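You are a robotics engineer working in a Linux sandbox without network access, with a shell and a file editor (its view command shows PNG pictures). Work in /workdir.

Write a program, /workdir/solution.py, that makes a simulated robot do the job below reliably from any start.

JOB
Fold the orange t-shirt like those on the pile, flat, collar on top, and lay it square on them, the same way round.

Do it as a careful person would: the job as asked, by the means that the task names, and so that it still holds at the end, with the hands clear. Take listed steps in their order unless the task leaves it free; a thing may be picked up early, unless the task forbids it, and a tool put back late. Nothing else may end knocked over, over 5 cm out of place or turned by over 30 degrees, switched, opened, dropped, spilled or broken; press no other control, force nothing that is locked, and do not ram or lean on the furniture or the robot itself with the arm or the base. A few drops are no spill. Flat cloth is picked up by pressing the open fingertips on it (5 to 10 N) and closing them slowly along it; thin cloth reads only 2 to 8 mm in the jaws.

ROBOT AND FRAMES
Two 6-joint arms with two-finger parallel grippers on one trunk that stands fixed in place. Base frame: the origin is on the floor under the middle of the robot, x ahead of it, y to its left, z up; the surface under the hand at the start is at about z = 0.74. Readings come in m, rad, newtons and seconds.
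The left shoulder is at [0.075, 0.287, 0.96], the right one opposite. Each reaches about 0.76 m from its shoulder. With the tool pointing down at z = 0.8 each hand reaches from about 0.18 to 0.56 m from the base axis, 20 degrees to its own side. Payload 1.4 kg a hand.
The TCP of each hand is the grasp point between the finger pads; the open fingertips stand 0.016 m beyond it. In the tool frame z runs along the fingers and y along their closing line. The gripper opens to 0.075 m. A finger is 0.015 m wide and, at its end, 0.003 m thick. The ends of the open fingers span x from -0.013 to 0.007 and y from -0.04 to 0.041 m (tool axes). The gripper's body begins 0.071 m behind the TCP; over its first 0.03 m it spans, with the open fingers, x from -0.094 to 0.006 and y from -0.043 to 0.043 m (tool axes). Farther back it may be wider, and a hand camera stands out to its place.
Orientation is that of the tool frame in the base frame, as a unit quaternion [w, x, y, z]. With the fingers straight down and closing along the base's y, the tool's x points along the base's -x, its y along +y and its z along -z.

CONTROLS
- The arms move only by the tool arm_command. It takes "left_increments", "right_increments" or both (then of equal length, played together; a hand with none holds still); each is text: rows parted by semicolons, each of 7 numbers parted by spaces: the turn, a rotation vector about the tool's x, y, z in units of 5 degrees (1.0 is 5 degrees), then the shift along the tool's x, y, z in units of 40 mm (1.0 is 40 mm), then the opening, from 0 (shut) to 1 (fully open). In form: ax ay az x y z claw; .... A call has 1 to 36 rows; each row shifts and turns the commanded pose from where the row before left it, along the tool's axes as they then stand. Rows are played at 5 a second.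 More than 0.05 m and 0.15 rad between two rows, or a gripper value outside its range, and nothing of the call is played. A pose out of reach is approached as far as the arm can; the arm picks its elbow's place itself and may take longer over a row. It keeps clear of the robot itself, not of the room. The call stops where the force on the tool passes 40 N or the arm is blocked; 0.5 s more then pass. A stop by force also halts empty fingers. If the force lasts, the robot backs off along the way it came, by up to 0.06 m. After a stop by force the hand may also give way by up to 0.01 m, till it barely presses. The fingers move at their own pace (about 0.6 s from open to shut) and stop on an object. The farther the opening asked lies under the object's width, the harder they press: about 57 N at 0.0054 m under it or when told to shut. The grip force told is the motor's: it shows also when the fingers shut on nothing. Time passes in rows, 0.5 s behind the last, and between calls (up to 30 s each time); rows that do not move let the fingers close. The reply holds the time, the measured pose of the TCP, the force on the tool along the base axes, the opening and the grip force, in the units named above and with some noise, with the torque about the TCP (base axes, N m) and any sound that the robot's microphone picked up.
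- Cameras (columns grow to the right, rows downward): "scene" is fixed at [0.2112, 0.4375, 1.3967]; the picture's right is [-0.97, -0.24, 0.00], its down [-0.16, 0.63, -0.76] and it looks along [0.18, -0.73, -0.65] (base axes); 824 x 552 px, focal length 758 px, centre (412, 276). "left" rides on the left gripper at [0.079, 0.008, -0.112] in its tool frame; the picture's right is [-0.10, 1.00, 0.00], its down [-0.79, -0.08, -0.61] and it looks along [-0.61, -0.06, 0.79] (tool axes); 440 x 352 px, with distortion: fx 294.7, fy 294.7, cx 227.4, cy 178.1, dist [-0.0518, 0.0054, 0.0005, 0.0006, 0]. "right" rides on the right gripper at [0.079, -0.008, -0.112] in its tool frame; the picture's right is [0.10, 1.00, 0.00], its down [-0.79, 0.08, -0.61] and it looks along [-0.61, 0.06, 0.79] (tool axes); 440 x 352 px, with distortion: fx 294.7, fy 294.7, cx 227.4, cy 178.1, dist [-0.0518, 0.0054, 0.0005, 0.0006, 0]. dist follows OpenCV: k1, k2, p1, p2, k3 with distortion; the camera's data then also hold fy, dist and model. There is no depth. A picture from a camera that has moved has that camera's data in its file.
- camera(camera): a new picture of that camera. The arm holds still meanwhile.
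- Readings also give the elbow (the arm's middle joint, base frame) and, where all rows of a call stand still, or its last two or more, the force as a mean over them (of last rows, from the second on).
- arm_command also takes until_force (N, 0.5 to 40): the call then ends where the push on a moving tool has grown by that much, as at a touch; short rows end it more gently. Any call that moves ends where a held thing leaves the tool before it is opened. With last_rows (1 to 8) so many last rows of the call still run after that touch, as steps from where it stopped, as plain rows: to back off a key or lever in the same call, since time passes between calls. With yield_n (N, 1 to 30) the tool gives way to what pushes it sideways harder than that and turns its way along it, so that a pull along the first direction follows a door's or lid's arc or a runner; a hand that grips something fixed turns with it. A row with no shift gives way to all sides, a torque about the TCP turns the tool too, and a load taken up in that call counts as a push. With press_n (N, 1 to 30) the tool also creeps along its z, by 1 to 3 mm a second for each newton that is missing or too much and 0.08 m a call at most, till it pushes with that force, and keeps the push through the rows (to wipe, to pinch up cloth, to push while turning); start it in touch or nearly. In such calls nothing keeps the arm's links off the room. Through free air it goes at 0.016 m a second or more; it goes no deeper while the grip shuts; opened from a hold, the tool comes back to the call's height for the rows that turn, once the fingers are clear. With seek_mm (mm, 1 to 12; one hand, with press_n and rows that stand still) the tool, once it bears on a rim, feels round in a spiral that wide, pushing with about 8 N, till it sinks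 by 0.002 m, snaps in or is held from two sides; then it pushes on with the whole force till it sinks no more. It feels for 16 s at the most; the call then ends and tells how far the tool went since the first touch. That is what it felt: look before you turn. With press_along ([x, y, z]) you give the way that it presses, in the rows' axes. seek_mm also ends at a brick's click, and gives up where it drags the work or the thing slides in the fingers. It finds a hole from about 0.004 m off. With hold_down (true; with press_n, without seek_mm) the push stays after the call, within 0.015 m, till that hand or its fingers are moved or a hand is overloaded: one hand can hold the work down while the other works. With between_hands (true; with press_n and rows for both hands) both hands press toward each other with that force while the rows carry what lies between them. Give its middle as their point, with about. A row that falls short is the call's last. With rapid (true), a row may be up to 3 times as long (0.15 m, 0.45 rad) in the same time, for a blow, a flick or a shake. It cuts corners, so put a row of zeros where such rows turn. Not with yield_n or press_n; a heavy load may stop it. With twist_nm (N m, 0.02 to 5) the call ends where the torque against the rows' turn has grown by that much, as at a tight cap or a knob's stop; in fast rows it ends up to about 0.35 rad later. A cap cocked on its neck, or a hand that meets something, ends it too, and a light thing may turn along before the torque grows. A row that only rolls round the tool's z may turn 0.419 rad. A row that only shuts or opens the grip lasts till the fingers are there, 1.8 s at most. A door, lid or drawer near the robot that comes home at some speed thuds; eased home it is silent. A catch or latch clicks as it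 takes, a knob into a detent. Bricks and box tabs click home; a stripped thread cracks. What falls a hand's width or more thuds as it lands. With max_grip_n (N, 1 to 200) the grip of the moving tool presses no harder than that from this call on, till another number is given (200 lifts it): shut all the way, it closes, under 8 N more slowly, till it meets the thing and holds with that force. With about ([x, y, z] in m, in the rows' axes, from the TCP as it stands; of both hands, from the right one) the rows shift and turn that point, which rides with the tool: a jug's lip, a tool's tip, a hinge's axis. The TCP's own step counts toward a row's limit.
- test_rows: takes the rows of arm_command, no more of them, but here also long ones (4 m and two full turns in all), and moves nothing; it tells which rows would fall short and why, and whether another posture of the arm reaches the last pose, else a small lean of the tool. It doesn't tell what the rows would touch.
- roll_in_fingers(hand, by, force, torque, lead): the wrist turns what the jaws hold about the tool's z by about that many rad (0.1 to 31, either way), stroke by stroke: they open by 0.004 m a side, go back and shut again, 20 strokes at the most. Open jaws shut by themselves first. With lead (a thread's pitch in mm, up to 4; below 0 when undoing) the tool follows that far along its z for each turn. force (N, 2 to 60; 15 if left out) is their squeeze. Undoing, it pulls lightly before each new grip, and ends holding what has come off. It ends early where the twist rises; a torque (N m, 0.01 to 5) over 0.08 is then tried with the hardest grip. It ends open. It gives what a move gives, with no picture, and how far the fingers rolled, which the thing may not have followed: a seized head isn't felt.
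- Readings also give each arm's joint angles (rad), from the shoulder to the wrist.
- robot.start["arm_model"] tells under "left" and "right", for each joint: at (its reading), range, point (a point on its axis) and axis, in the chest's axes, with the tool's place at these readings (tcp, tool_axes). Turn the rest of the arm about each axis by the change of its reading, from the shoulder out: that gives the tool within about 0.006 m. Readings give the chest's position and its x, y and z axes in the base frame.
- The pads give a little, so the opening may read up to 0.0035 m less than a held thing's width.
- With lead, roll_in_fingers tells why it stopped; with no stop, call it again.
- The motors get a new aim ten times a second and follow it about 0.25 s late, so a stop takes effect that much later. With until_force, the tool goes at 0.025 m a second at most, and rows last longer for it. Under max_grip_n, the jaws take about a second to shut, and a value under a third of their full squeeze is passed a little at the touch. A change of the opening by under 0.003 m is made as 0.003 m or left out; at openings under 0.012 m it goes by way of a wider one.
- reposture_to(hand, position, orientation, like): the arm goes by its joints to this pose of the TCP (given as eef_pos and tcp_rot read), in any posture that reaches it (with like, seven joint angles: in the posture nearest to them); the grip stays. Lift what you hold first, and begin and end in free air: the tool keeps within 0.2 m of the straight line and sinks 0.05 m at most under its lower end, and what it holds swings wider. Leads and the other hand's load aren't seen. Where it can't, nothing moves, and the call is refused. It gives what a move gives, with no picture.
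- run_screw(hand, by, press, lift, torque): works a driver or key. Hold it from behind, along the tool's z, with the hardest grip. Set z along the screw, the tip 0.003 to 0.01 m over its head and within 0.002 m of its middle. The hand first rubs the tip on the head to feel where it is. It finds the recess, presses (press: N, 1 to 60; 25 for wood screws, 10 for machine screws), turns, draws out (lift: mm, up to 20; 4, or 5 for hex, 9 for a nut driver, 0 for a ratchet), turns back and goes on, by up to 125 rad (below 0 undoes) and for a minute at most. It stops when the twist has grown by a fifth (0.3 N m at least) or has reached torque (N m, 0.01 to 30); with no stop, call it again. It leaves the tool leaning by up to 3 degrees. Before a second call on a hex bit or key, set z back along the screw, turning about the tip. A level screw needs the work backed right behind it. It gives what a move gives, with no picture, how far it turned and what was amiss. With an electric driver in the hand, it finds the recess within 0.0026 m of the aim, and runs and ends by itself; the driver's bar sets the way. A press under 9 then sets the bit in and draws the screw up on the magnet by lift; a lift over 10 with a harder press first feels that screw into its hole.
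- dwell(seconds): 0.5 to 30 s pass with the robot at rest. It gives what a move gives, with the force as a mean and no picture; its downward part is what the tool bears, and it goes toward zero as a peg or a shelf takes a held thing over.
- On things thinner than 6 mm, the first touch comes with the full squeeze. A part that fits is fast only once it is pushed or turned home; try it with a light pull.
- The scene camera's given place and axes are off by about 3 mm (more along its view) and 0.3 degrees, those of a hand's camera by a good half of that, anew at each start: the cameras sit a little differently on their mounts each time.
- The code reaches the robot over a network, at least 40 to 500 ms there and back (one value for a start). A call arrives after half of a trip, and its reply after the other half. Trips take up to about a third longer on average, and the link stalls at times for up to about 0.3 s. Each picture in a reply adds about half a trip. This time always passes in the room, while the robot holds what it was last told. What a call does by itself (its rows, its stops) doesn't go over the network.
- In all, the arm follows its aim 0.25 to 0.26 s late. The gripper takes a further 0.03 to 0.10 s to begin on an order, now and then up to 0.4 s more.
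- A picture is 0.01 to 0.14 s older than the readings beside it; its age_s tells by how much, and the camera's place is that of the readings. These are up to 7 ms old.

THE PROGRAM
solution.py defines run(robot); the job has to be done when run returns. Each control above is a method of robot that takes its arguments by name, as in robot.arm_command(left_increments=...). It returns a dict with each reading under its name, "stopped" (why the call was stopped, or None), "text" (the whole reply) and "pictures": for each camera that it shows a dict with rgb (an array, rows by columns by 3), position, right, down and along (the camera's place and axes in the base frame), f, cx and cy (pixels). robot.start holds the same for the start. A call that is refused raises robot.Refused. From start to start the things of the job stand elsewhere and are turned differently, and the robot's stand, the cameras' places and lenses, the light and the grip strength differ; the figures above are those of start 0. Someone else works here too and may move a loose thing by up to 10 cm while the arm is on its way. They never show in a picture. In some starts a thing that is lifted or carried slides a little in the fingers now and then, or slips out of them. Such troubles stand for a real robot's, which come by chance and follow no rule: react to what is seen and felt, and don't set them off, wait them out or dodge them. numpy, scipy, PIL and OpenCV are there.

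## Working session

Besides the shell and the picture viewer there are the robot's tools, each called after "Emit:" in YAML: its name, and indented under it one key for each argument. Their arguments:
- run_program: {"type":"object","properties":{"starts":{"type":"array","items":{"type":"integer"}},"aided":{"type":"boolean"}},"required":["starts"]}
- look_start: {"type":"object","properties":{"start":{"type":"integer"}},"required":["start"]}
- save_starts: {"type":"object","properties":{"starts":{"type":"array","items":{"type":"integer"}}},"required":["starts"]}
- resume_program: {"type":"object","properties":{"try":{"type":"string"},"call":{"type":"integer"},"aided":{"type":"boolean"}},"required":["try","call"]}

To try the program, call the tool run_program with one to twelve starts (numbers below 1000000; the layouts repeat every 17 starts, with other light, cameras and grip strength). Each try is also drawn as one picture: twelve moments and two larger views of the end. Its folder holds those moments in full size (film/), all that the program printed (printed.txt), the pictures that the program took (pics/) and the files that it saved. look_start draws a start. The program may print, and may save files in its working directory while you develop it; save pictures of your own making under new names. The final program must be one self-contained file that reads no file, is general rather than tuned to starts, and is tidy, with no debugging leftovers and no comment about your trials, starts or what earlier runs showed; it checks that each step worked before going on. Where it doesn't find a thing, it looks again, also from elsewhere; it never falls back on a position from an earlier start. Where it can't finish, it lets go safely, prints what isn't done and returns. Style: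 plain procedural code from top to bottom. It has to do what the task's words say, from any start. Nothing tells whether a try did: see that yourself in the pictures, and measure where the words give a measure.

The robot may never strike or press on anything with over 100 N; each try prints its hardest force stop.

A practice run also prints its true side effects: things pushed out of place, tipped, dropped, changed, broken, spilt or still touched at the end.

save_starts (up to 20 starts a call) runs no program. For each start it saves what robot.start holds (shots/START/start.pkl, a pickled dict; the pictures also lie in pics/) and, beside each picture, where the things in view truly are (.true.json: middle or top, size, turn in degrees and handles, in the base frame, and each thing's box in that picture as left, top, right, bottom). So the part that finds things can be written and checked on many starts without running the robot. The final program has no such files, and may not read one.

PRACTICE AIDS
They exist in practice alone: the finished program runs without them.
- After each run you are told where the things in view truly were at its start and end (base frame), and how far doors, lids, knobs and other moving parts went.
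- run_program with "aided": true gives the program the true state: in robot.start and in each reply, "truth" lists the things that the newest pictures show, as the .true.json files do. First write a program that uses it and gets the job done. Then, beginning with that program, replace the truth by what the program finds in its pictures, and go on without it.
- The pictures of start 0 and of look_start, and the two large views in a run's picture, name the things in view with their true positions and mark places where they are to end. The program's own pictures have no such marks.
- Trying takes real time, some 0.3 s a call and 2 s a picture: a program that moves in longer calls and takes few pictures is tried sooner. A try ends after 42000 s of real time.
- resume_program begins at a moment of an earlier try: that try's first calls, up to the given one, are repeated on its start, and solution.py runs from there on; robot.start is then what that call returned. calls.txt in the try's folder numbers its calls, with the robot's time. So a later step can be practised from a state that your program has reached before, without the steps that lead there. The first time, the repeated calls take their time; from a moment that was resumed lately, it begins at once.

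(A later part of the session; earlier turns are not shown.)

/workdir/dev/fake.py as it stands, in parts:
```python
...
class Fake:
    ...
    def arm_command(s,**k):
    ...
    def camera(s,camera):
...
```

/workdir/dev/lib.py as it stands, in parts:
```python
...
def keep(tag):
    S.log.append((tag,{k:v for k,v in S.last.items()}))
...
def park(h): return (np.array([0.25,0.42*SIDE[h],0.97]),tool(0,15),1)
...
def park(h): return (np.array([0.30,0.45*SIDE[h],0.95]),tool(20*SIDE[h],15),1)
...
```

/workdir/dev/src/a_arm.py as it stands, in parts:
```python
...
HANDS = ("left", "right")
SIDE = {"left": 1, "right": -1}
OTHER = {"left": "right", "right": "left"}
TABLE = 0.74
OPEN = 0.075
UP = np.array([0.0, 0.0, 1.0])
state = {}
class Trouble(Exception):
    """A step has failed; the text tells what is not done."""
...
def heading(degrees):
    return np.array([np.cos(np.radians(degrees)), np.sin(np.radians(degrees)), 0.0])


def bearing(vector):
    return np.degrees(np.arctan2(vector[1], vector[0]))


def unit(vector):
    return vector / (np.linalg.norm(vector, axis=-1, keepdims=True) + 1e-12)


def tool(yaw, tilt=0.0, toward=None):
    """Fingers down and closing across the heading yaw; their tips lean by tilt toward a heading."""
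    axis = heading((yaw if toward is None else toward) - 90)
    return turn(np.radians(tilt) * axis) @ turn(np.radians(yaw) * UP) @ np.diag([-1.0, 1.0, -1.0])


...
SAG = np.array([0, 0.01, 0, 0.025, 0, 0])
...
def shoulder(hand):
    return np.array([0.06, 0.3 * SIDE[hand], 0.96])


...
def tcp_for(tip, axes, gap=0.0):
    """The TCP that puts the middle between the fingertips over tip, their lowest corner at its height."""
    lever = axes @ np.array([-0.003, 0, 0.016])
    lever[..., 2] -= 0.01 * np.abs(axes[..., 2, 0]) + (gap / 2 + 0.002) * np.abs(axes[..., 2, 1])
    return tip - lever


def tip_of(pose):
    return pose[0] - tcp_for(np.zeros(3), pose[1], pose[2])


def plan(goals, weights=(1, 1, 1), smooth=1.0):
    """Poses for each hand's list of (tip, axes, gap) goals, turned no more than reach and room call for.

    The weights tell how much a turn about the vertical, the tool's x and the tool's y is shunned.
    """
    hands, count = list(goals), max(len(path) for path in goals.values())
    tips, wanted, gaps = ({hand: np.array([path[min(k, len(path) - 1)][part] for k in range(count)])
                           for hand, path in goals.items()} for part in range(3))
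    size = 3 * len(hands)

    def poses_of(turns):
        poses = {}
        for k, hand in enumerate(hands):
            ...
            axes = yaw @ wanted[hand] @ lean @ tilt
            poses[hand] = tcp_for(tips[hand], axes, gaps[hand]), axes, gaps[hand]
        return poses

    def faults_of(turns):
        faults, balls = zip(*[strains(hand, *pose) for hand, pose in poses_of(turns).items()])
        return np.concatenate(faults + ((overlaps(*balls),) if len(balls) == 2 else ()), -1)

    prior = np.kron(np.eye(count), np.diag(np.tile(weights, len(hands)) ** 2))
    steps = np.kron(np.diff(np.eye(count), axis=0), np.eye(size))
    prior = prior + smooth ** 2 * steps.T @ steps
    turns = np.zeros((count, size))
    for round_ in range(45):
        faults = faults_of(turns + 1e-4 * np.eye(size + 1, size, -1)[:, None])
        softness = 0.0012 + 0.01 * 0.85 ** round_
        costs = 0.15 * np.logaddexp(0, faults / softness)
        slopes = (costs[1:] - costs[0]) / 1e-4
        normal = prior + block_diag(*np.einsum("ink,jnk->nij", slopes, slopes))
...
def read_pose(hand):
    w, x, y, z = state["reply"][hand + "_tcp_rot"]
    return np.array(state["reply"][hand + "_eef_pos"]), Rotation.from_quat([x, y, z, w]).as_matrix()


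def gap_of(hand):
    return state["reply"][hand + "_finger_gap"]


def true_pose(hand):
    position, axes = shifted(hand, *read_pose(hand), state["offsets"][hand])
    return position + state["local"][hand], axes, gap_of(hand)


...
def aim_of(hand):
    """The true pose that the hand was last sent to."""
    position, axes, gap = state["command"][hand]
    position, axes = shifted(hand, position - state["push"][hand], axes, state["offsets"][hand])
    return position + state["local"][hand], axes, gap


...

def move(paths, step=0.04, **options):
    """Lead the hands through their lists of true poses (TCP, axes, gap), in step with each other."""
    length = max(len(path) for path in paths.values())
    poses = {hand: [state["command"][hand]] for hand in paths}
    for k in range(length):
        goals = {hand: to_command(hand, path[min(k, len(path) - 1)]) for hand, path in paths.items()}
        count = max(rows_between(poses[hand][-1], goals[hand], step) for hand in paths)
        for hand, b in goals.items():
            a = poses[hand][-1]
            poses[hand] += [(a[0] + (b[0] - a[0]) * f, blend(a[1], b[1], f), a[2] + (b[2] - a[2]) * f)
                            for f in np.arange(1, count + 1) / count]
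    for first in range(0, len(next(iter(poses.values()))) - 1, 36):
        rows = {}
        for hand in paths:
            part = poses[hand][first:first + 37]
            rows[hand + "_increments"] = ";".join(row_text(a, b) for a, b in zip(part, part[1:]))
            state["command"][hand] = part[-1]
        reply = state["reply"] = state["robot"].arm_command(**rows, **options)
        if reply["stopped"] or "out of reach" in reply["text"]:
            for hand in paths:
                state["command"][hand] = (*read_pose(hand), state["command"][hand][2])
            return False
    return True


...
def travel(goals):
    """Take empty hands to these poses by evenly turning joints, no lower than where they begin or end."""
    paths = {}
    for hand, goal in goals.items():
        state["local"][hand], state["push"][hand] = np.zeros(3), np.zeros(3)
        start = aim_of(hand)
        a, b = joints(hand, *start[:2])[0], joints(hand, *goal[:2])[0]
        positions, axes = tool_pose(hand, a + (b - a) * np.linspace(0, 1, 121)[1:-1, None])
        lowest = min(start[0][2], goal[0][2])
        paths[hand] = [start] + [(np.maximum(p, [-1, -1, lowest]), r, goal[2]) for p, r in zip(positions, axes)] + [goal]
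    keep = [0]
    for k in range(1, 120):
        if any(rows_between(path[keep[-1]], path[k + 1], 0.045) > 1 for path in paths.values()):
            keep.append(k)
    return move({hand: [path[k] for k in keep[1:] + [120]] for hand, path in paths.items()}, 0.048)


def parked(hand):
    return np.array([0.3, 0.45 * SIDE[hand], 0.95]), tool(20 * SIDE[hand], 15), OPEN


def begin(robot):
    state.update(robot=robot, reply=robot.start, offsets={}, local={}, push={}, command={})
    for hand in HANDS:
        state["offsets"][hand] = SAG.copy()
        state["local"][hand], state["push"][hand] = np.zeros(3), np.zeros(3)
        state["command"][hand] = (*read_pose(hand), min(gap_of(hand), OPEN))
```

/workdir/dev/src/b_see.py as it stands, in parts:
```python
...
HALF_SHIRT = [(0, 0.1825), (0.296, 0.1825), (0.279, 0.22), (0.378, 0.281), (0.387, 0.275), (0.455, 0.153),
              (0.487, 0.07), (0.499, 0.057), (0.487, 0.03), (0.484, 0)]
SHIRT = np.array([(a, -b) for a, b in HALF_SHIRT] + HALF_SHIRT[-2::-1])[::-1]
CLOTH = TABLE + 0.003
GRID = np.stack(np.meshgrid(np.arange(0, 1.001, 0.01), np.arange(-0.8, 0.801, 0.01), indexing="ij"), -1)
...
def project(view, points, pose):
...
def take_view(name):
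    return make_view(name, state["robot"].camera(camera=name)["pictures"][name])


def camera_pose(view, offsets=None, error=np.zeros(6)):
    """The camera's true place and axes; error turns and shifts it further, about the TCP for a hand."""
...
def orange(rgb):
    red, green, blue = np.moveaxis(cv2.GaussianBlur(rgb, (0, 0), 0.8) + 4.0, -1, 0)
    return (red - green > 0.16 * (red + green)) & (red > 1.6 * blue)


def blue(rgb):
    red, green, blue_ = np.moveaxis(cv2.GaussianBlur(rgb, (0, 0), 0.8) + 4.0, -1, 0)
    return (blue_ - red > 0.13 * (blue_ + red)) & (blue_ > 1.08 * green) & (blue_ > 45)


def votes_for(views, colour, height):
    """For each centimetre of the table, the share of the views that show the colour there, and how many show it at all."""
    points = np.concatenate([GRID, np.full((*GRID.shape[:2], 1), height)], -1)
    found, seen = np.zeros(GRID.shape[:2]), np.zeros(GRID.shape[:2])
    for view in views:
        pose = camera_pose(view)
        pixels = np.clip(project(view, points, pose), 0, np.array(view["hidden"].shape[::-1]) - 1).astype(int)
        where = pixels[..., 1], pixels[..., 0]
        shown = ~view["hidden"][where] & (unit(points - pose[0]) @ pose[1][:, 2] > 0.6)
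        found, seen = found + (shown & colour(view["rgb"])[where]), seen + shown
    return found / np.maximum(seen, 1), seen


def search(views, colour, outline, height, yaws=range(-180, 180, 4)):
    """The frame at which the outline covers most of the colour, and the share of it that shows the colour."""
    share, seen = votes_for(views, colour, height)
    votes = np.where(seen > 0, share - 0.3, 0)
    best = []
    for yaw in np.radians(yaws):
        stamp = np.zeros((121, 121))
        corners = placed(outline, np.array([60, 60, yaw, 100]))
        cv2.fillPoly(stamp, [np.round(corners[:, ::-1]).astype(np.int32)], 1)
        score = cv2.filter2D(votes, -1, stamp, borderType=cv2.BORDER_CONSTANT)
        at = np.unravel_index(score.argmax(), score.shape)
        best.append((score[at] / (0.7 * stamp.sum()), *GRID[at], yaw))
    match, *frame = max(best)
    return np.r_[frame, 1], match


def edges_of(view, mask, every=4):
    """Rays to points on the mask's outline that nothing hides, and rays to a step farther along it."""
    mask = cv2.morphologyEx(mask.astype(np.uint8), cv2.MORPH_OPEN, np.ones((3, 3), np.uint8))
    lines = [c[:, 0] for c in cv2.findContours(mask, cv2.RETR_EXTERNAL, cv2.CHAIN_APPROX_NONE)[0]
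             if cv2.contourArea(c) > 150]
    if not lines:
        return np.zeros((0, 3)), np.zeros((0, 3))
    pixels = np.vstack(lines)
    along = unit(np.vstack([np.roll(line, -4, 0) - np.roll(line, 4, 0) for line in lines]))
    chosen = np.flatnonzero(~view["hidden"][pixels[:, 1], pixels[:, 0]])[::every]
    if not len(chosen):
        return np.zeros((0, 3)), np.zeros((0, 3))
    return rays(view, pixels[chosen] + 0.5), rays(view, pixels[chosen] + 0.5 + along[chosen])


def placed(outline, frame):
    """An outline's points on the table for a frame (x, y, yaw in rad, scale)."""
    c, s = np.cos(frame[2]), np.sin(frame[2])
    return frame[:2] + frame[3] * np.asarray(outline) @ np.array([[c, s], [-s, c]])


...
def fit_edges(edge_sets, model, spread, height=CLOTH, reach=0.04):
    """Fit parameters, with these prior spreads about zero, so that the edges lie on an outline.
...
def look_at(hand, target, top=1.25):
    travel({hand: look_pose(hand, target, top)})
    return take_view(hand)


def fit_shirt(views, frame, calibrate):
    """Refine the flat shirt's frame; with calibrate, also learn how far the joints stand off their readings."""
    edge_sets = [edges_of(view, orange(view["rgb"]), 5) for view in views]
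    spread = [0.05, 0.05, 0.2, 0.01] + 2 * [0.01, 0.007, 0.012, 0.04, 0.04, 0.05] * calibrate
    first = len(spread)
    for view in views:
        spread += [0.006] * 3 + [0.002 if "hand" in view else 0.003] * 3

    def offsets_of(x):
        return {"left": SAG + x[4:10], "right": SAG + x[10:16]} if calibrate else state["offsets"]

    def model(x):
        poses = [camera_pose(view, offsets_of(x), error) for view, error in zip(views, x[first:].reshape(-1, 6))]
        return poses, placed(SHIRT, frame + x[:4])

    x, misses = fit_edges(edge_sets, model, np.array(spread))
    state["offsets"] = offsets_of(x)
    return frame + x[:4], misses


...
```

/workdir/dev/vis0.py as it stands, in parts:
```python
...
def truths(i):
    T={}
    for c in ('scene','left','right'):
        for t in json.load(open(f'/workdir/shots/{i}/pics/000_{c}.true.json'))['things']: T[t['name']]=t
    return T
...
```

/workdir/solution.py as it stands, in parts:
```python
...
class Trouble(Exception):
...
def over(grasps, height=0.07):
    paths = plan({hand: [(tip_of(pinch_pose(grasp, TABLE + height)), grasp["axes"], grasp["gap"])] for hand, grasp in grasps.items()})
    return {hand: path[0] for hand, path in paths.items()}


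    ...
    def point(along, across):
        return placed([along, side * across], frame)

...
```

```bash
cd /workdir/dev; mkdir -p old; cp src/a_arm.py src/b_see.py src/c_cloth.py src/dbg.py old/; mv src/x*.py old/
python3 - <<'E'
import re
p='/workdir/dev/src/a_arm.py'; s=open(p).read()
s=s.replace('''def plan(goals, weights=(1, 1, 1), smooth=1.0):
    """Poses for each hand's list of (tip, axes, gap) goals, turned no more than reach and room call for.

    The weights tell how much a turn about the vertical, the tool's x and the tool's y is shunned.
    """''','''def plan(goals, weights=None, smooth=1.0):
    """Poses for each hand's list of (tip, axes, gap) goals, turned no more than reach and room call for.

    A hand's weights tell how much a turn about the vertical, the tool's x and the tool's y is shunned.
    """''')
s=s.replace('''    prior = np.kron(np.eye(count), np.diag(np.tile(weights, len(hands)) ** 2))
''','''    prior = np.kron(np.eye(count), np.diag(np.ravel([(weights or {}).get(hand, (1, 1, 1)) for hand in hands]) ** 2))
''')
s=s.replace('''def move(paths, step=0.04, **options):''','''def move(paths, step=0.04):''')
s=s.replace('''arm_command(**rows, **options)''','''arm_command(**rows)''')
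s=s.replace('''                state["command"][hand] = (*read_pose(hand), state["command"][hand][2])
            return False
    return True
''','''                state["command"][hand] = (*read_pose(hand), state["command"][hand][2])
            raise Trouble(f"the arm fell short of its way ({reply['stopped'] or 'out of reach'})")
''')
s=s.replace('''    return move({hand: [path[k] for k in keep[1:]''','''    move({hand: [path[k] for k in keep[1:]''')
s=s.replace('''def begin(robot):''','''def park(hands=HANDS):
    away = [hand for hand in hands if np.linalg.norm(aim_of(hand)[0] - parked(hand)[0]) > 0.03]
    if away:
        travel({hand: parked(hand) for hand in away})


def begin(robot):''')
open(p,'w').write(s)

p='/workdir/dev/src/b_see.py'; s=open(p).read()
a=s.index('def blue(rgb)'); b=s.index('def edges_of')
s=s[:a]+'''def blue(rgb):
    """Blue cloth, judged against the grey that fills most of the picture."""
    red, _, blue_ = np.moveaxis(cv2.GaussianBlur(rgb, (0, 0), 1.0) + 4.0, -1, 0)
    ratio = blue_ / red
    grey = np.median(ratio[(ratio > 0.62) & (ratio < 1.25)])
    return (ratio > 1.32 * grey) & (blue_ > 35)


def pixels_of(view, points):
    """The rows and columns at which a view has these points, and whether it shows them."""
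    pose = camera_pose(view)
    pixels = np.clip(project(view, points, pose), 0, np.array(view["hidden"].shape[::-1]) - 1).astype(int)
    where = pixels[..., 1], pixels[..., 0]
    return where, ~view["hidden"][where] & (unit(points - pose[0]) @ pose[1][:, 2] > 0.6)


def votes_for(views, colour, height):
    """For each centimetre of the table: 1 where the views show the colour, -1 where they do not, 0 where none sees."""
    points = np.concatenate([GRID, np.full((*GRID.shape[:2], 1), height)], -1)
    found, seen = np.zeros(GRID.shape[:2]), np.zeros(GRID.shape[:2])
    for view in views:
        where, shown = pixels_of(view, points)
        found, seen = found + (shown & colour(view["rgb"])[where]), seen + shown
    return (2 * found - seen) / np.maximum(seen, 1)


def search(votes, outline, yaws):
    """The frame, with one of these yaws, at which the outline gathers most votes, and their area in square metres."""
    best = []
    for yaw in np.radians(yaws):
        stamp = np.zeros((121, 121))
        corners = placed(outline, np.array([60, 60, yaw, 100]))
        cv2.fillPoly(stamp, [np.round(corners[:, ::-1]).astype(np.int32)], 1)
        score = cv2.filter2D(votes, -1, stamp, borderType=cv2.BORDER_CONSTANT)
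        at = np.unravel_index(score.argmax(), score.shape)
        best.append((score[at] * 1e-4, *GRID[at], yaw))
    area, *frame = max(best)
    return np.r_[frame, 1], area


'''+s[b:]
a=s.index('def fit_shirt')
s=s[:a]+'''def look_with_both(target):
    """A picture from high above with each hand's camera."""
    views = []
    for hand in HANDS:
        park([OTHER[hand]])
        views.append(look_at(hand, target))
    park()
    return views


def share_on(misses, tolerance=0.006):
    return float(np.mean(np.r_[np.concatenate(misses), 1] < tolerance))


def calibrate(views, frame):
    """Refine the flat shirt's frame, and learn from it how far the joints stand off their readings."""
    edge_sets = [edges_of(view, orange(view["rgb"]), 5) for view in views]
    spread = [0.05, 0.05, 0.2, 0.01] + 2 * [0.01, 0.007, 0.012, 0.04, 0.04, 0.05]
    for view in views:
        spread += [0.006] * 3 + [0.002 if "hand" in view else 0.003] * 3

    def offsets_of(x):
        return {"left": SAG + x[4:10], "right": SAG + x[10:16]}

    def model(x):
        poses = [camera_pose(view, offsets_of(x), error) for view, error in zip(views, x[16:].reshape(-1, 6))]
        return poses, placed(SHIRT, frame + x[:4])

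    x, misses = fit_edges(edge_sets, model, np.array(spread))
    return frame + x[:4], offsets_of(x), misses


def flat_outline(shape):
    return SHIRT


def strip_outline(shape):
    """The shirt with its sides folded in: shape holds changes of its half widths and of its ends."""
    sides = [[(end, s * (0.107 + widths[0])), (0.24, s * (0.107 + widths[1])), (0.474 + shape[8], s * (0.107 + widths[2]))]
             for s, widths, end in ((1, shape[:3], shape[6]), (-1, shape[3:6], shape[7]))]
    neck = [(along + shape[8], across) for along, across in HALF_SHIRT[6:]]
    return np.array(sides[0] + neck + [(a, -b) for a, b in neck[-2::-1]] + sides[1][::-1])


def half_outline(shape):
    """The shirt with its left side folded in."""
    return np.vstack([strip_outline(shape)[:3], SHIRT[6:]])


def folded_outline(shape):
    """A folded shirt about its middle, the collar ahead: shape holds changes of length, width and taper."""
    length, width, taper = 0.117 + shape[0] / 2, 0.104 + shape[1] / 2, shape[2] / 2
    half = [(-length, width - taper), (0, width), (length, width)]
    return np.array(half + [(a, -b) for a, b in half[::-1]])


# For each form of the shirt: its outline, the spreads of its shape values and the height of its edges.
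FORMS = {"flat": (flat_outline, [], CLOTH),
         "half": (half_outline, [0.015] * 6 + [0.005, 0.005, 0.004], TABLE + 0.005),
         "strip": (strip_outline, [0.015] * 6 + [0.01] * 3, TABLE + 0.006),
         "folded": (folded_outline, [0.02, 0.02, 0.01], TABLE + 0.012)}


def fit_form(views, form, frame, colour=orange, raised=0.0):
    """Refine a form's frame and shape from the colour's edges in the views."""
    outline_of, spread, height = FORMS[form]
    edge_sets = [edges_of(view, colour(view["rgb"]), 4) for view in views]
    first = 3 + len(spread)
    spread = [0.03, 0.03, 0.15] + spread + ([0.005] * 3 + [0.002] * 3) * len(views)

    def model(x):
        poses = [camera_pose(view, error=error) for view, error in zip(views, x[first:].reshape(-1, 6))]
        return poses, placed(outline_of(x[3:first]), frame + np.r_[x[:3], 0])

    x, misses = fit_edges(edge_sets, model, np.array(spread), height + raised, 0.03)
    found = {"form": form, "frame": frame + np.r_[x[:3], 0], "outline": outline_of(x[3:first]), "match": share_on(misses)}
    note("fit", form, found["frame"][:2], round(np.degrees(found["frame"][2]), 1), x[3:first].round(3), round(found["match"], 2))  #D
    return found


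def search_form(votes, form, yaws):
    outline_of, spread, _ = FORMS[form]
    return search(votes, outline_of(np.zeros(len(spread))), yaws)
'''
open(p,'w').write(s)
E
cat > src/c_cloth.py <<'E'

# ---------------------------------------------------------------- handling cloth

def plan_pinches(wishes, gap, weights=(1, 8, 0.7)):
    """Pinches of edges for (spot, inward heading) wishes: one finger stands on spot, the other one closes toward it."""
    goals = {}
    for hand, (spot, inward) in wishes.items():
        easy = 0.6 * bearing(spot - shoulder(hand)[:2])
        axes = tool(easy + (inward - easy) % 180 - 90)
        goals[hand] = [(np.r_[spot, TABLE + height] - heading(inward) * opening / 2, axes, opening)
                       for height, opening in ((0.04, gap), (-0.005, gap), (-0.005, 0.0))]
    grasps = {}
    for hand, poses in plan(goals, dict.fromkeys(goals, weights), 20).items():
        spot, inward = wishes[hand]
        axes = poses[1][1]
        across = unit(axes[:, 1] * [1, 1, 0]) * np.sign(axes[:, 1] @ heading(inward))
        grasps[hand] = {"spot": np.array(spot), "axes": axes, "across": across, "gap": gap}
        log("   pinch", hand, np.round(spot, 3), "change", round(bearing(across) - inward), "lean", np.degrees(axes[2, 1]).round(), "tilt", np.degrees(np.arcsin(axes[2, 0])).round())  #D
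    return grasps


def pinch_pose(grasp, height, gap=None):
    gap = grasp["gap"] if gap is None else gap
    tip = np.r_[grasp["spot"], height] - grasp["across"] * gap / 2
    return tcp_for(tip, grasp["axes"], gap), grasp["axes"], gap


def goal_over(grasp, height):
    return tip_of(pinch_pose(grasp, TABLE + height)), grasp["axes"], grasp["gap"]


def poses_for(goals, weights=None):
    return {hand: path[0] for hand, path in plan({hand: [goal] for hand, goal in goals.items()}, weights).items()}


def hover(grasp, height=0.026):
    return [pinch_pose(grasp, TABLE + height)] * 2


def make_up_lag(hand):
    state["push"][hand] = state["command"][hand][0] - read_pose(hand)[0]


def settle(hand, shirt, spread=0.02):
    """Hovering over an edge, see where the hand really is, and make up for what it trails its command."""
    view = take_view(hand)
    edges, outline = edges_of(view, orange(view["rgb"]), 3), placed(shirt["outline"], shirt["frame"])
    error, misses = fit_edges([edges], lambda x: ([camera_pose(view, error=x)], outline),
                              np.array([0.008] * 3 + [spread, spread, 0.0005]), FORMS[shirt["form"]][2], 0.025)
    note("settle", hand, (error[3:5] * 1000).round(), round(share_on(misses), 2), len(misses[0]))  #D
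    if len(misses[0]) < 25 or share_on(misses) < 0.4 or np.linalg.norm(error[3:]) > 0.028:
        raise Trouble(f"the shirt's edge is not under the {hand} hand")
    state["local"][hand] = error[3:]
    make_up_lag(hand)


def pinch(grasps, press=0.005):
    """Press the open fingertips on the table, and shut them with the inner one staying where it is."""
    feeling = dict(grasps)
    move({hand: [pinch_pose(grasp, TABLE + z) for z in (0.012, 0.003, -0.004)] for hand, grasp in feeling.items()})
    for depth in (0.004, 0.009, 0.014, 0.019):
        for hand in list(feeling):
            height = tip_of(true_pose(hand))[2] - TABLE
            log("   touch", hand, round(height * 1000, 1), depth)  #D
            if height + depth > 0.004:
                state["local"][hand][2] += 0.001 - height
                state["push"][hand][2] = np.clip(state["push"][hand][2], -0.004, 0)
                del feeling[hand]
        if not feeling:
            break
        move({hand: [pinch_pose(grasp, TABLE - depth - 0.005)] for hand, grasp in feeling.items()})
    move({hand: [pinch_pose(grasp, TABLE - press, gap) for gap in np.r_[np.linspace(grasp["gap"], 0, 8), 0]]
          for hand, grasp in grasps.items()})
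    for hand in grasps:
        state["push"][hand] = np.zeros(3)
    check_hold(grasps)


def check_hold(hands):
    for hand in hands:
        if gap_of(hand) < 0.0007:
            raise Trouble(f"the {hand} hand has no hold of the shirt")


def brush_off(tip, axes, onward):
    """Goals that let go at tip and stroke the pinched bit of cloth flat on the way out."""
    return [(tip + onward * far + UP * high, axes, 0.014)
            for far, high in ((0, 0), (0, 0), (0.015, 0.002), (0.03, 0.005), (0.036, 0.03), (0.036, 0.07))]


def let_go():
    """Open the hands where they are, raise those that are low, and take them aside."""
    for hand in HANDS:
        position, axes, gap = aim_of(hand)
        if position[2] < 0.9:
            gap = max(gap, 0.03)
            move({hand: [(position, axes, gap)] * 2})
            move(plan({hand: [(tip_of((position, axes, gap)) + high * UP, axes, gap) for high in (0.03, 0.07)]}))
    park()
E
cat > src/d_job.py <<'E'

# ---------------------------------------------------------------- finding the shirt and the pile

WORK = np.array([0.45, -0.03])
PILE_TOP = TABLE + 0.041


def survey(scene):
    """Find the flat shirt from high and low with both hands' cameras, and set the arms' readings right by it."""
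    views = []
    for hand in HANDS:
        park([OTHER[hand]])
        views.append(look_at(hand, WORK))
        travel({hand: (np.array([0.27, 0.07 * SIDE[hand], 0.96]), tool(0), OPEN)})
        views.append(take_view(hand))
    park()
    frame, _ = search(votes_for(views, orange, CLOTH), SHIRT, np.arange(-180, 180, 4))
    frame, offsets, misses = calibrate(views + [scene], frame)
    note("survey", frame, [round(share_on([miss]), 2) for miss in misses])  #D
    if min(share_on([miss]) for miss in misses[:-1]) < 0.5:
        raise Trouble("the orange t-shirt is not found lying flat")
    state["offsets"] = offsets
    return {"form": "flat", "frame": frame, "outline": SHIRT}


def find_pile(around=((0.43, 0.4), (0.45, 0.1), (0.43, -0.4))):
    """The frame and the outline of the pile's top shirt, which has its print toward the fold."""
    for target in np.array(around):
        hand = "left" if target[1] > 0 else "right"
        park([OTHER[hand]])
        frame, area = search_form(votes_for([look_at(hand, target)], blue, PILE_TOP), "folded", np.arange(-90, 90, 4))
        if area > 0.02:
            break
    else:
        raise Trouble("the pile is not found")
    view = look_at(hand, frame[:2])
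    fits = [fit_form([view], "folded", frame + [0, 0, quarters * np.pi / 2, 0], blue, 0.021) for quarters in range(4)]
    spot = np.mgrid[-0.07:-0.035:0.005, -0.015:0.016:0.005].reshape(2, -1).T
    mask = blue(view["rgb"])

    def print_share(fit):
        where, shown = pixels_of(view, np.c_[placed(spot, fit["frame"]), np.full(len(spot), PILE_TOP)])
        return np.mean(shown & ~mask[where])

    pile = max(fits, key=print_share)
    note("pile", pile["frame"], [round(print_share(fit), 2) for fit in fits])  #D
    if pile["match"] < 0.5 or print_share(pile) < 0.4:
        raise Trouble("the way round of the pile's shirts is not seen")
    return pile


def see_unfolded(frame):
    """Tell how far the shirt, last seen at frame, has been folded, and where it lies."""
    views = look_with_both(placed([0.22, 0], frame))
    votes = votes_for(views, orange, CLOTH)
    found = {form: search_form(votes, form, np.degrees(frame[2]) + np.arange(-24, 25, 3)) for form in FORMS}
    note("forms", {form: round(found[form][1], 3) for form in found})  #D
    form = max(found, key=lambda name: found[name][1])
    shirt = fit_form(views, form, np.r_[found[form][0][:3], frame[3]])
    if shirt["match"] < 0.45:
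        raise Trouble("the shirt is out of shape")
    if form == "folded":
        shirt["frame"][2] += np.pi
    return shirt


def see_folded(frame, raised=0.0):
    """Find the folded shirt near frame with the left hand's camera."""
    view = look_at("left", frame[:2])
    start, area = search_form(votes_for([view], orange, TABLE + 0.012 + raised), "folded",
                              np.degrees(frame[2]) + np.arange(-39, 40, 3))
    if area < 0.025:
        raise Trouble("the folded shirt is not found")
    return fit_form([view], "folded", start, orange, raised), view


# ---------------------------------------------------------------- folding

def fold_side(shirt, side, goal, half_width):
    """Take a side by hem corner and cuff, draw the shirt to the goal frame, and lay that side over."""
    far, near = HANDS[::side]
    frame, yaw = shirt["frame"], np.degrees(goal[2])
    held = {near: (0.014, 0.162), far: (0.376, 0.256)}
    grasps = {}
    for hand, (along, across) in held.items():
        grasps |= plan_pinches({hand: (placed([along, side * across], frame), np.degrees(frame[2]) - 90 * side)}, 0.042)

    def arc(hand, share, at=goal, taut=0.0):
        along, across = held[hand]
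        radius, angle = across - half_width - 0.0025, np.pi * share
        landing = 0.012 if hand == near else 0.014 + 0.006 * (side < 0)
        height = TABLE + 0.008 + (landing - 0.008) * share + (0.9 if hand == near else 0.8) * radius * np.sin(angle)
        axes = grasps[hand]["axes"] if hand == far else tool(yaw, 22, yaw + 90 * side)
        return np.r_[placed([along, side * (across - radius * (1 - np.cos(angle) - taut))], at), height], axes, 0.0

    fixed = (20, 20, 20)
    waiting = np.r_[placed([0.33, 0], frame)[0], 0.4 * side, 0.86], tool(0, 25), 0.042
    ready = poses_for({near: goal_over(grasps[near], 0.07)}) | poses_for({far: waiting})
    travel(ready)
    move({near: hover(grasps[near])})
    settle(near, shirt)
    pinch({near: grasps[near]})
    aside = poses_for({near: arc(near, 0.08, frame), far: goal_over(grasps[far], 0.026)}, {far: fixed})[near]
    above = poses_for({far: goal_over(grasps[far], 0.07)})[far]
    move({near: [pinch_pose(grasps[near], TABLE + 0.01, 0.0), aside], far: [ready[far]] * 2 + [above] + hover(grasps[far])})
    settle(far, shirt)
    pinch({far: grasps[far]})
    if np.any(goal != frame):
        move(plan({hand: [arc(hand, 0.1, frame)] + [arc(hand, 0.2, frame + f * (goal - frame), 0.08 * f)
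                                                    for f in np.linspace(0, 1, 6)] for hand in held}), 0.03)
        check_hold(HANDS)
        show()  #D
        shares = np.linspace(0.3, 1, 7)
    else:
        shares = np.linspace(0, 1, 9)[1:]
    move(plan({hand: [arc(hand, share) for share in shares] for hand in held}), 0.035)
    for hand in held:
        make_up_lag(hand)
    move(plan({hand: brush_off(*arc(hand, 1)[:2], heading(yaw - 90 * side)) for hand in held}))


def work_frame(frame):
    """Where the flat shirt is drawn to, as far as a pull on its left side can: straight ahead and near."""
    if frame[1] + 0.3 * frame[2] > -0.02:
        return frame
    nearest = placed(SHIRT[[0, -1]], frame)[:, 0].min()
    sideways = -frame[1]
    along = np.clip(max(0.225, nearest - 0.012) - frame[0], -0.6 * max(sideways, 0), 0.2 * max(sideways, 0))
    return np.array([frame[0] + along, 0, 0, frame[3]])


def fold_in_half(shirt):
    """Take the shoulders and roll the upper half low over the lower one, so that the sleeves stay inside."""
    frame, yaw = shirt["frame"], np.degrees(shirt["frame"][2])
    held = {hand: shirt["outline"][corner] - [0.022, 0.022 * SIDE[hand]] for hand, corner in zip(HANDS, (2, -3))}
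    grasps = plan_pinches({hand: (placed(held[hand], frame), yaw + 180 + 45 * SIDE[hand]) for hand in HANDS}, 0.055, (2, 8, 0.5))
    start, end = held["left"][0], 0.02
    way = [(start - 0.002, 0.02, 0), (start - 0.015, 0.05, 0.05), (start - 0.05, 0.075, 0.2), (start - 0.1, 0.085, 0.4),
           (start - 0.16, 0.085, 0.6), (start - 0.22, 0.085, 0.8), (start - 0.28, 0.085, 0.9),
           (end + 0.1, 0.075, 1), (end + 0.05, 0.06, 1), (end + 0.015, 0.04, 1), (end, 0.02, 1)]

    def goal(hand, along, height, turned):
        across = held[hand][1] + 0.004 * SIDE[hand] * min(1, 3 * turned)
        axes = tool(yaw - SIDE[hand] * (45 + 90 * turned), 40 - 25 * turned)
        return np.r_[placed([along, across], frame), TABLE + height], axes, 0.0

    travel(poses_for({hand: goal_over(grasps[hand], 0.07) for hand in HANDS}))
    move({hand: hover(grasps[hand], 0.032) for hand in HANDS})
    for hand in HANDS:
        settle(hand, shirt, 0.012)
    pinch(grasps)
    move({hand: [pinch_pose(grasps[hand], TABLE, 0.0)] for hand in HANDS})
    move(plan({hand: [goal(hand, *point) for point in way] for hand in HANDS}), 0.035)
    for hand in HANDS:
        make_up_lag(hand)
    move(plan({hand: brush_off(*goal(hand, *way[-1])[:2], heading(yaw + 180 - 45 * SIDE[hand])) for hand in HANDS}))


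# ---------------------------------------------------------------- moving the folded shirt

def wrapped(angle):
    return (angle + np.pi) % (2 * np.pi) - np.pi


def slide(way, surface):
    """Press the left hand's open fingertips on cloth, and lead them through (x, y, turn in rad) points."""
    way = np.array(way)
    swings = np.radians([bearing(point[:2] - shoulder("left")[:2]) for point in way])
    rolls = way[:, 2] - swings
    yaws = np.degrees(way[:, 2] - (rolls.max() + rolls.min()) / 2)

    def goal(k, height):
        return np.r_[way[k, :2], surface + height], tool(yaws[k]), OPEN

    upright = {"left": (8, 4, 1)}
    travel(poses_for({"left": goal(0, 0.11)}))
    move(plan({"left": [goal(0, 0.06)] * 2}, upright))
    make_up_lag("left")
    move(plan({"left": [goal(0, height) for height in (0.04, 0.02, 0.008, 0.002)]}, upright))
    move(plan({"left": [goal(k, 0.002) for k in range(1, len(way))]}, upright), 0.025)
    move(plan({"left": [goal(-1, height) for height in (0.05, 0.11)]}, upright))


def slide_folded(frame, goal):
    """Slide and turn the folded shirt on the table; a large turn is made where the table has room for it."""
    angle = wrapped(goal[2] - frame[2]) * 1.05
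    points = [np.r_[frame[:2], 0], np.r_[goal[:2], angle]]
    if abs(angle) > np.pi / 4:
        points.insert(1, np.array([0.42, 0.02, angle]))
    way = [points[0]]
    for a, b in zip(points, points[1:]):
        count = int(max(np.linalg.norm(b[:2] - a[:2]) / 0.025, abs(b[2] - a[2]) / 0.14)) + 1
        way += list(np.linspace(a, b, count + 1)[1:])
    slide(way, TABLE)


def draw_on_pile(shirt, pile):
    """Pinch the middle of the edge that faces the pile, lift it and draw the shirt up on to the pile."""
    frame, yaw = shirt["frame"], np.degrees(pile["frame"][2])
    spot = placed([-0.005, shirt["outline"][1, 1] - 0.042], frame)
    grasp = plan_pinches({"left": (spot, np.degrees(frame[2]) - 90)}, 0.07)["left"]

    def goal(across, height, gap=0.0):
        return np.r_[placed([-0.005, across], pile["frame"]), PILE_TOP + height], tool(yaw), gap

    travel(poses_for({"left": goal_over(grasp, 0.11)}))
    move({"left": hover(grasp, 0.05)})
    make_up_lag("left")
    pinch({"left": grasp})
    way = [(-0.19, 0.004), (-0.165, 0.029), (-0.135, 0.044), (-0.1, 0.049), (-0.06, 0.059), (-0.02, 0.069), (0.06, 0.074)]
    move({"left": [pinch_pose(grasp, TABLE + 0.015, 0.0)] + plan({"left": [goal(*point) for point in way]})["left"]}, 0.03)
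    check_hold(["left"])
    show()  #D
    move(plan({"left": [goal(0.076, 0.049), goal(0.088, 0.019), goal(0.088, 0.019)]}), 0.03)
    move(plan({"left": [goal(0.109, height, 0.045) for height in (0.019, 0.024, 0.05, 0.1)]}), 0.03)


# ---------------------------------------------------------------- the job

def job():
    shirt = survey(make_view("scene", state["robot"].start["pictures"]["scene"]))
    table_edge = placed(SHIRT[[0, -1]], shirt["frame"])[:, 0].min() - 0.035
    pile = find_pile()
    half_width = np.clip(pile["outline"][1, 1] + 0.004, 0.1, 0.112)
    park()
    state.update(shirt=shirt, pile=pile, half_width=half_width, table_edge=table_edge)
    fold_side(shirt, 1, work_frame(shirt["frame"]), half_width)
    shirt = state["shirt"] = see_unfolded(work_frame(shirt["frame"]))
    assert shirt["form"] == "half"
    fold_side(shirt, -1, shirt["frame"], half_width)
    shirt = state["shirt"] = see_unfolded(shirt["frame"])
    assert shirt["form"] == "strip"
    show()
    fold_in_half(shirt)
    shirt = state["shirt"] = see_unfolded(shirt["frame"])
    show()
E
cat > src/dbg.py <<'E'


import time, pickle, copy, base64
np.set_printoptions(precision=3, suppress=True, linewidth=170)
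LOG=[]; SNAP={}; T0=time.time(); TXT=[]; TRUTH={}
def log(*a): TXT.append(' '.join(str(k) for k in a))
def note(*a): log('##',*a); print(f"[{state['robot'].n}]",*a)
def snap(): return copy.deepcopy({k:v for k,v in state.items() if k not in('robot','reply')})
class Spy:
    def __init__(s,robot,n=0): s.r=robot; s.start=robot.start; s.Refused=robot.Refused; s.n=n
    def __getattr__(s,name):
        def call(**k):
            import sys
            SNAP[s.n]=(SNAP.get(s.n,(snap(),))[0],snap())
            r=getattr(s.r,name)(**k); s.n+=1; SNAP[s.n]=(snap(),None)
            f=sys._getframe(1); tags=[]
            while f and len(tags)<4 and f.f_code.co_name!='run': tags.append(f.f_code.co_name); f=f.f_back
            tag='<'.join(t for t in tags if t not in ('move','take_view','job'))
            LOG.append((s.n,tag,{k:v for k,v in r.items() if k!='pictures'},state['command'].copy())); TRUTH.update({t['name']:t for t in r.get('truth',[])})
            if name=='arm_command':
                for h in HANDS:
                    if h+'_increments' in k:
                        c=state['command'][h]; p=np.array(r[h+'_eef_pos']); w,x,y,z=r[h+'_tcp_rot']; R=Rotation.from_quat([x,y,z,w]).as_matrix()
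                        log(f"[{s.n}] {tag} t={r['t']:.1f} w={time.time()-T0:.0f} n={k[h+'_increments'].count(';')+1} {h[0]} tip={tip_of((p,R,r[h+'_finger_gap'])).round(3)} err={((p-c[0])*1000).round()} F={np.round(r[h+'_ft_force'])} gap={r[h+'_finger_gap']} gf={r[h+'_finger_force']:.0f}")
                extra=[l for l in r['text'].split('\n') if not l.startswith(('left_','right_','chest','t:','left j','right j','stops so far'))]
                if extra: note('!!',extra)
            else: log(f"[{s.n}] {tag} {name} {k} w={time.time()-T0:.0f}")
            return r
        return call
VIEWS={}
_make_view=make_view
def make_view(name,picture):
    v=_make_view(name,picture); VIEWS[state['robot'].n]=v; return v
def dump():
    pickle.dump(LOG,open('log.pkl','wb')); SNAP['end']=snap(); pickle.dump(SNAP,open('state.pkl','wb')); open('log.txt','w').write('\n'.join(TXT)+'\n')
    pickle.dump({n:{k:x for k,x in v.items() if k!='rgb'}|{'hidden':np.packbits(v['hidden'])} for n,v in VIEWS.items()},open('views.pkl','wb'))
RESUME=None
def run(robot):
    spy=Spy(robot,RESUME[0] if RESUME else 0)
    if RESUME:
        begin(spy); state.update(pickle.loads(base64.b64decode(RESUME[1])))
    else: begin(spy)
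    try: job()
    except Exception as e:
        import traceback; note('EXC',repr(e),[f'{f.name}:{f.lineno}' for f in traceback.extract_tb(e.__traceback__)[1:]])
        if getattr(robot,'fake',0): raise
    finally: dump()
def show(cam='scene'):
    take_view(cam); log('    ',[(k['name'][7:11],k['centre'],k['yaw']+90,k['tilt']) for k in TRUTH.values() if 'yaw' in k], [(k['corners'],k['top_z']) for k in TRUTH.values() if 'corners' in k])
E
cat > mk.sh <<'E'
#!/bin/sh
# mk.sh [experiment|-] [run call] : dev build; the state is that at the call's end (commands) with what was known before the next call
cd /workdir/dev/src; cat a_arm.py b_see.py c_cloth.py d_job.py dbg.py > /workdir/solution.py
if [ -n "$1" ] && [ "$1" != - ]; then cat "$1" >> /workdir/solution.py; fi
if [ -n "$2" ]; then python3 - "$2" "$3" >> /workdir/solution.py <<'P'
import sys,pickle,base64
S=pickle.load(open(f'/workdir/runs/{sys.argv[1]}/state.pkl','rb')); n=int(sys.argv[2])
a,b=S[n]; s={**(b or S['end']),**{k:a[k] for k in ('command','local','push')}}
print(f"RESUME=({n},{base64.b64encode(pickle.dumps(s))!r})")
P
fi
E
cat > env.py <<'E'
import sys,pickle,numpy as np
def note(*a): print(*a)
def log(*a): pass
def show(*a): pass
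for f in ('a_arm','b_see','c_cloth','d_job'): exec(open(f'/workdir/dev/src/{f}.py').read())
np.set_printoptions(precision=3,suppress=True,linewidth=170)
state.update(offsets={h:SAG.copy() for h in HANDS},local={h:np.zeros(3) for h in HANDS},push={h:np.zeros(3) for h in HANDS})
import glob
def load(run):
    d=f'/workdir/runs/{run}'; S=pickle.load(open(d+'/state.pkl','rb')); state.update(S['end']); V=pickle.load(open(d+'/views.pkl','rb'))
    for n,v in V.items():
        f=glob.glob(f"{d}/pics/{n:03d}_{v['name']}.png")
        if f: v['rgb']=cv2.imread(f[0])[...,::-1].copy(); h,w=v['rgb'].shape[:2]; v['hidden']=np.unpackbits(v['hidden'])[:h*w].reshape(h,w)>0
    return S,V
E
cat runs/../../runs/028_start13/calls.txt 2>/dev/null | head -5; head -8 /workdir/runs/028_start13/calls.txt | cut -c1-150; python3 --version
```

```text
1 2.6 s arm_command
2 2.6 s camera
3 5.7 s arm_command
4 5.7 s camera
5 8.5 s arm_command
6 8.5 s camera
7 11.1 s arm_command
8 14.4 s arm_command
Python 3.13.15
```

```bash
cd /workdir/dev; cat > fake.py <<'E'
# dry run: a stand-in robot that follows commands exactly and draws ideal results, to catch crashes, bad rows and collisions
import sys,os,pickle,numpy as np,cv2
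from scipy.spatial.transform import Rotation as Rot
sys.path.insert(0,'/workdir/dev'); from vis0 import truths,project,frame
def RR(q): return Rot.from_quat([*q[1:],q[0]]).as_matrix()
PILES={0:(.383,.349,-5),1:(.422,.395,-4),2:(.388,.411,29),3:(.501,.345,-6),4:(.45,.527,3),5:(.362,.375,0),6:(.526,.375,-25),7:(.435,.427,1),8:(.303,.45,14),9:(.503,.432,22),10:(.535,.381,-18),11:(.399,.404,21),12:(.442,.472,-1),13:(.427,.36,-27),14:(.461,.351,-9),15:(.515,.451,18),16:(.356,.334,-8)}
class Fake:
    Refused=RuntimeError; fake=1
    def __init__(s,i,G):
        s.G=G; s.start=pickle.load(open(f'/workdir/shots/{i}/start.pkl','rb')); s.T=truths(i); s.c={}; s.start['truth']=[]; s.r=dict(s.start); s.r['text']='t: 0'; s.r['pictures']={}
        o,u,v=frame(s.T['orange t-shirt']); s.frame=np.r_[o[:2],np.arctan2(u[1],u[0]),1]; s.form='flat'; s.z=0; p=PILES[i]; s.pile=np.array([p[0],p[1],np.radians(p[2]),1]); s.worst={}
        s.pose={h:(np.array(s.r[h+'_eef_pos']),RR(s.r[h+'_tcp_rot']),0.075) for h in ('left','right')}
    def arm_command(s,**k):
        r=dict(s.r); r['stopped']=None; G=s.G
        rows={h:k[h+'_increments'].split(';') for h in ('left','right') if h+'_increments' in k}; n=len(next(iter(rows.values()))); assert n<=36 and all(len(v)==n for v in rows.values())
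        for j in range(n):
            for h in rows:
                a=np.array(rows[h][j].split(),float); assert np.linalg.norm(a[:3])*np.radians(5)<0.1501 and np.linalg.norm(a[3:6])*0.04<0.0501 and 0<=a[6]<=1,(h,a)
                p,R,_=s.pose[h]; s.pose[h]=(p+R@a[3:6]*0.04,R@Rot.from_rotvec(np.radians(a[:3]*5)).as_matrix(),a[6]*0.075)
            keep=G['state']['local'],G['state']['offsets']; G['state']['local']={h:np.zeros(3) for h in s.pose}; G['state']['offsets']={h:np.zeros(6) for h in s.pose}
            F={h:G['strains'](h,*s.pose[h]) for h in s.pose}; G['state']['local'],G['state']['offsets']=keep
            for key,val in (('arms',G['overlaps'](F['left'][1],F['right'][1]).max()),('reach',max(F[h][0][:6].max() for h in F)),('stand',max(F[h][0][6:28].max() for h in F)),('wall',(F['left'][1][0][:,1]+F['left'][1][1]).max()-0.68)):
                if val>s.worst.get(key,(-9,))[0]: s.worst[key]=(round(float(val),3),G['state']['robot'].n+1 if hasattr(G['state']['robot'],'n') else 0)
        for h in rows:
            p,R,g=s.pose[h]; low=G['tip_of']((p,R,g))[2]; p=p+[0,0,max(0,0.743-low)]; q=Rot.from_matrix(R).as_quat(); r[h+'_eef_pos']=list(p); r[h+'_tcp_rot']=[q[3],*q[:3]]; r[h+'_finger_gap']=max(0.004,g)
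        r['t']+=0.2*n+0.7; s.r=r; return r
    def camera(s,camera):
        p=dict(s.start['pictures'][camera]); G=s.G
        if camera!='scene':
            P0,R0,P1,R1=np.array(s.start[camera+'_eef_pos']),RR(s.start[camera+'_tcp_rot']),np.array(s.r[camera+'_eef_pos']),RR(s.r[camera+'_tcp_rot']); Q=R1@R0.T
            p['position']=P1+Q@(p['position']-P0)
            for k in ('right','down','along'): p[k]=Q@p[k]
        im=np.full(p['rgb'].shape,140,'u1'); f,sp,z=G['FORMS'][s.form]; a=np.linspace(0,6.28,12)
        for O,fr,z,c in ((G['folded_outline'](np.array([-.008,-.003,.015])),s.pile,0.773,(70,100,150)),(np.c_[np.cos(a),np.sin(a)]*.028-[.052,0],s.pile,0.78,(60,60,60)),(f(np.zeros(len(sp))),s.frame,z+s.z,(220,120,60))):
            O=np.vstack([np.linspace(a,b,20) for a,b in zip(O,np.roll(O,-1,0))]); W=np.c_[G['placed'](O,fr),np.full(len(O),z)]
            ok=(W-p['position'])@p['along']>0.45*np.linalg.norm(W-p['position'],axis=1)
            if ok.sum()>2: cv2.fillPoly(im,[np.clip(project(p,W[ok]),-5000,5000).astype('i4')],c)
        p['rgb']=im; return {'pictures':{camera:p}}
def dry(i,quiet):
    G={'__name__':'sol'}
    if quiet: G['print']=lambda *a: (print(*a) if 'EXC' in a or 'ot done' in str(a) or 'rying' in str(a) else None)
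    exec(compile(open('/workdir/solution.py').read(),'solution.py','exec'),G); f=Fake(i,G); G['SAG'][:]=0
    def hook(name,after):
        if name not in G: return
        g=G[name]
        def w(*a): r=g(*a); after(*a); return r
        G[name]=w
    def side(shirt,side,*a): f.form='half' if side>0 else 'strip'; f.frame=np.r_[f.frame[:3],1]-[0.008,0,0,0]
    def half(shirt): f.form='folded'; f.frame=np.r_[G['placed']([0.12,0],f.frame),f.frame[2]+np.pi,1]
    def slid(a,b,*c): f.frame=b+(b-a)*[0,0,0,0]+([0.02,0,0.1,0] if abs(G['wrapped'](b[2]-a[2]))>1 else 0)
    def on(*a): f.frame=f.pile+[0,-0.02,0,0]; f.z=0.041
    hook('fold_side',side); hook('fold_in_half',half); hook('slide_folded',slid); hook('draw_on_pile',on); hook('nudge',lambda *a:setattr(f,'frame',f.pile.copy()))
    g=G['work_frame']
    fs=G['fold_side']
    def fs2(shirt,side,goal,*a): fs(shirt,side,goal,*a); f.frame=np.r_[goal[:3],1]-[0.008,0,0,0]
    G['fold_side']=fs2
    os.chdir('/tmp')
    try: G['run'](f)
    except Exception:
        if not quiet: raise
    print(i,f.form,f"t={f.r['t']:.0f}",f.worst)
if __name__=='__main__':
    L=[int(a) for a in sys.argv[1:]] or range(17)
    for i in L: dry(i,len(L)>1)
E
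./mk.sh; time python3 fake.py 14
```

```text
[11] survey [ 0.183 -0.141  0.059  1.   ] [0.99, 0.97, 0.98, 0.97, 0.58]
[15] fit folded [0.461 0.349] -8.7 [-0.008 -0.004  0.005] 0.99
[15] fit folded [0.461 0.349] 81.2 [-0.029  0.017 -0.001] 0.89
[15] fit folded [0.461 0.349] 171.2 [-0.008 -0.004 -0.001] 0.94
[15] fit folded [0.461 0.349] 261.1 [-0.029  0.017 -0.001] 0.9
[15] pile [ 0.461  0.349 -0.152  1.   ] [np.float64(1.0), np.float64(0.0), np.float64(0.0), np.float64(0.0)]
[19] settle right [-1. -1.] 0.99 125
[23] settle left [-1.  0.] 0.99 91
[36] forms {'flat': np.float64(0.11), 'half': np.float64(0.132), 'strip': np.float64(0.101), 'folded': np.float64(0.055)}
[36] fit half [ 0.202 -0.001] 0.1 [ 0. -0.  0. -0. -0.  0.  0.  0. -0.] 0.99
[39] settle left [-0. -1.] 0.99 121
[43] settle right [-0. -0.] 0.99 85
[54] forms {'flat': np.float64(0.029), 'half': np.float64(0.052), 'strip': np.float64(0.092), 'folded': np.float64(0.053)}
[54] fit strip [ 0.193 -0.004] 0.3 [ 0.001  0.     0.    -0.001 -0.     0.    -0.    -0.    -0.   ] 1.0
[58] settle left [-1. -0.] 0.99 138
[59] settle right [-0. -0.] 0.99 126
[71] forms {'flat': np.float64(0.0), 'half': np.float64(0.0), 'strip': np.float64(0.008), 'folded': np.float64(0.048)}
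[71] fit folded [ 0.313 -0.002] 0.1 [ 0.  0. -0.] 0.99
14 folded t=141 {'arms': (-0.001, 63), 'reach': (-0.0, 25), 'stand': (0.007, 66), 'wall': (-0.148, 71)}
real	0m5.964s
user	0m6.346s
sys	0m0.128s
```

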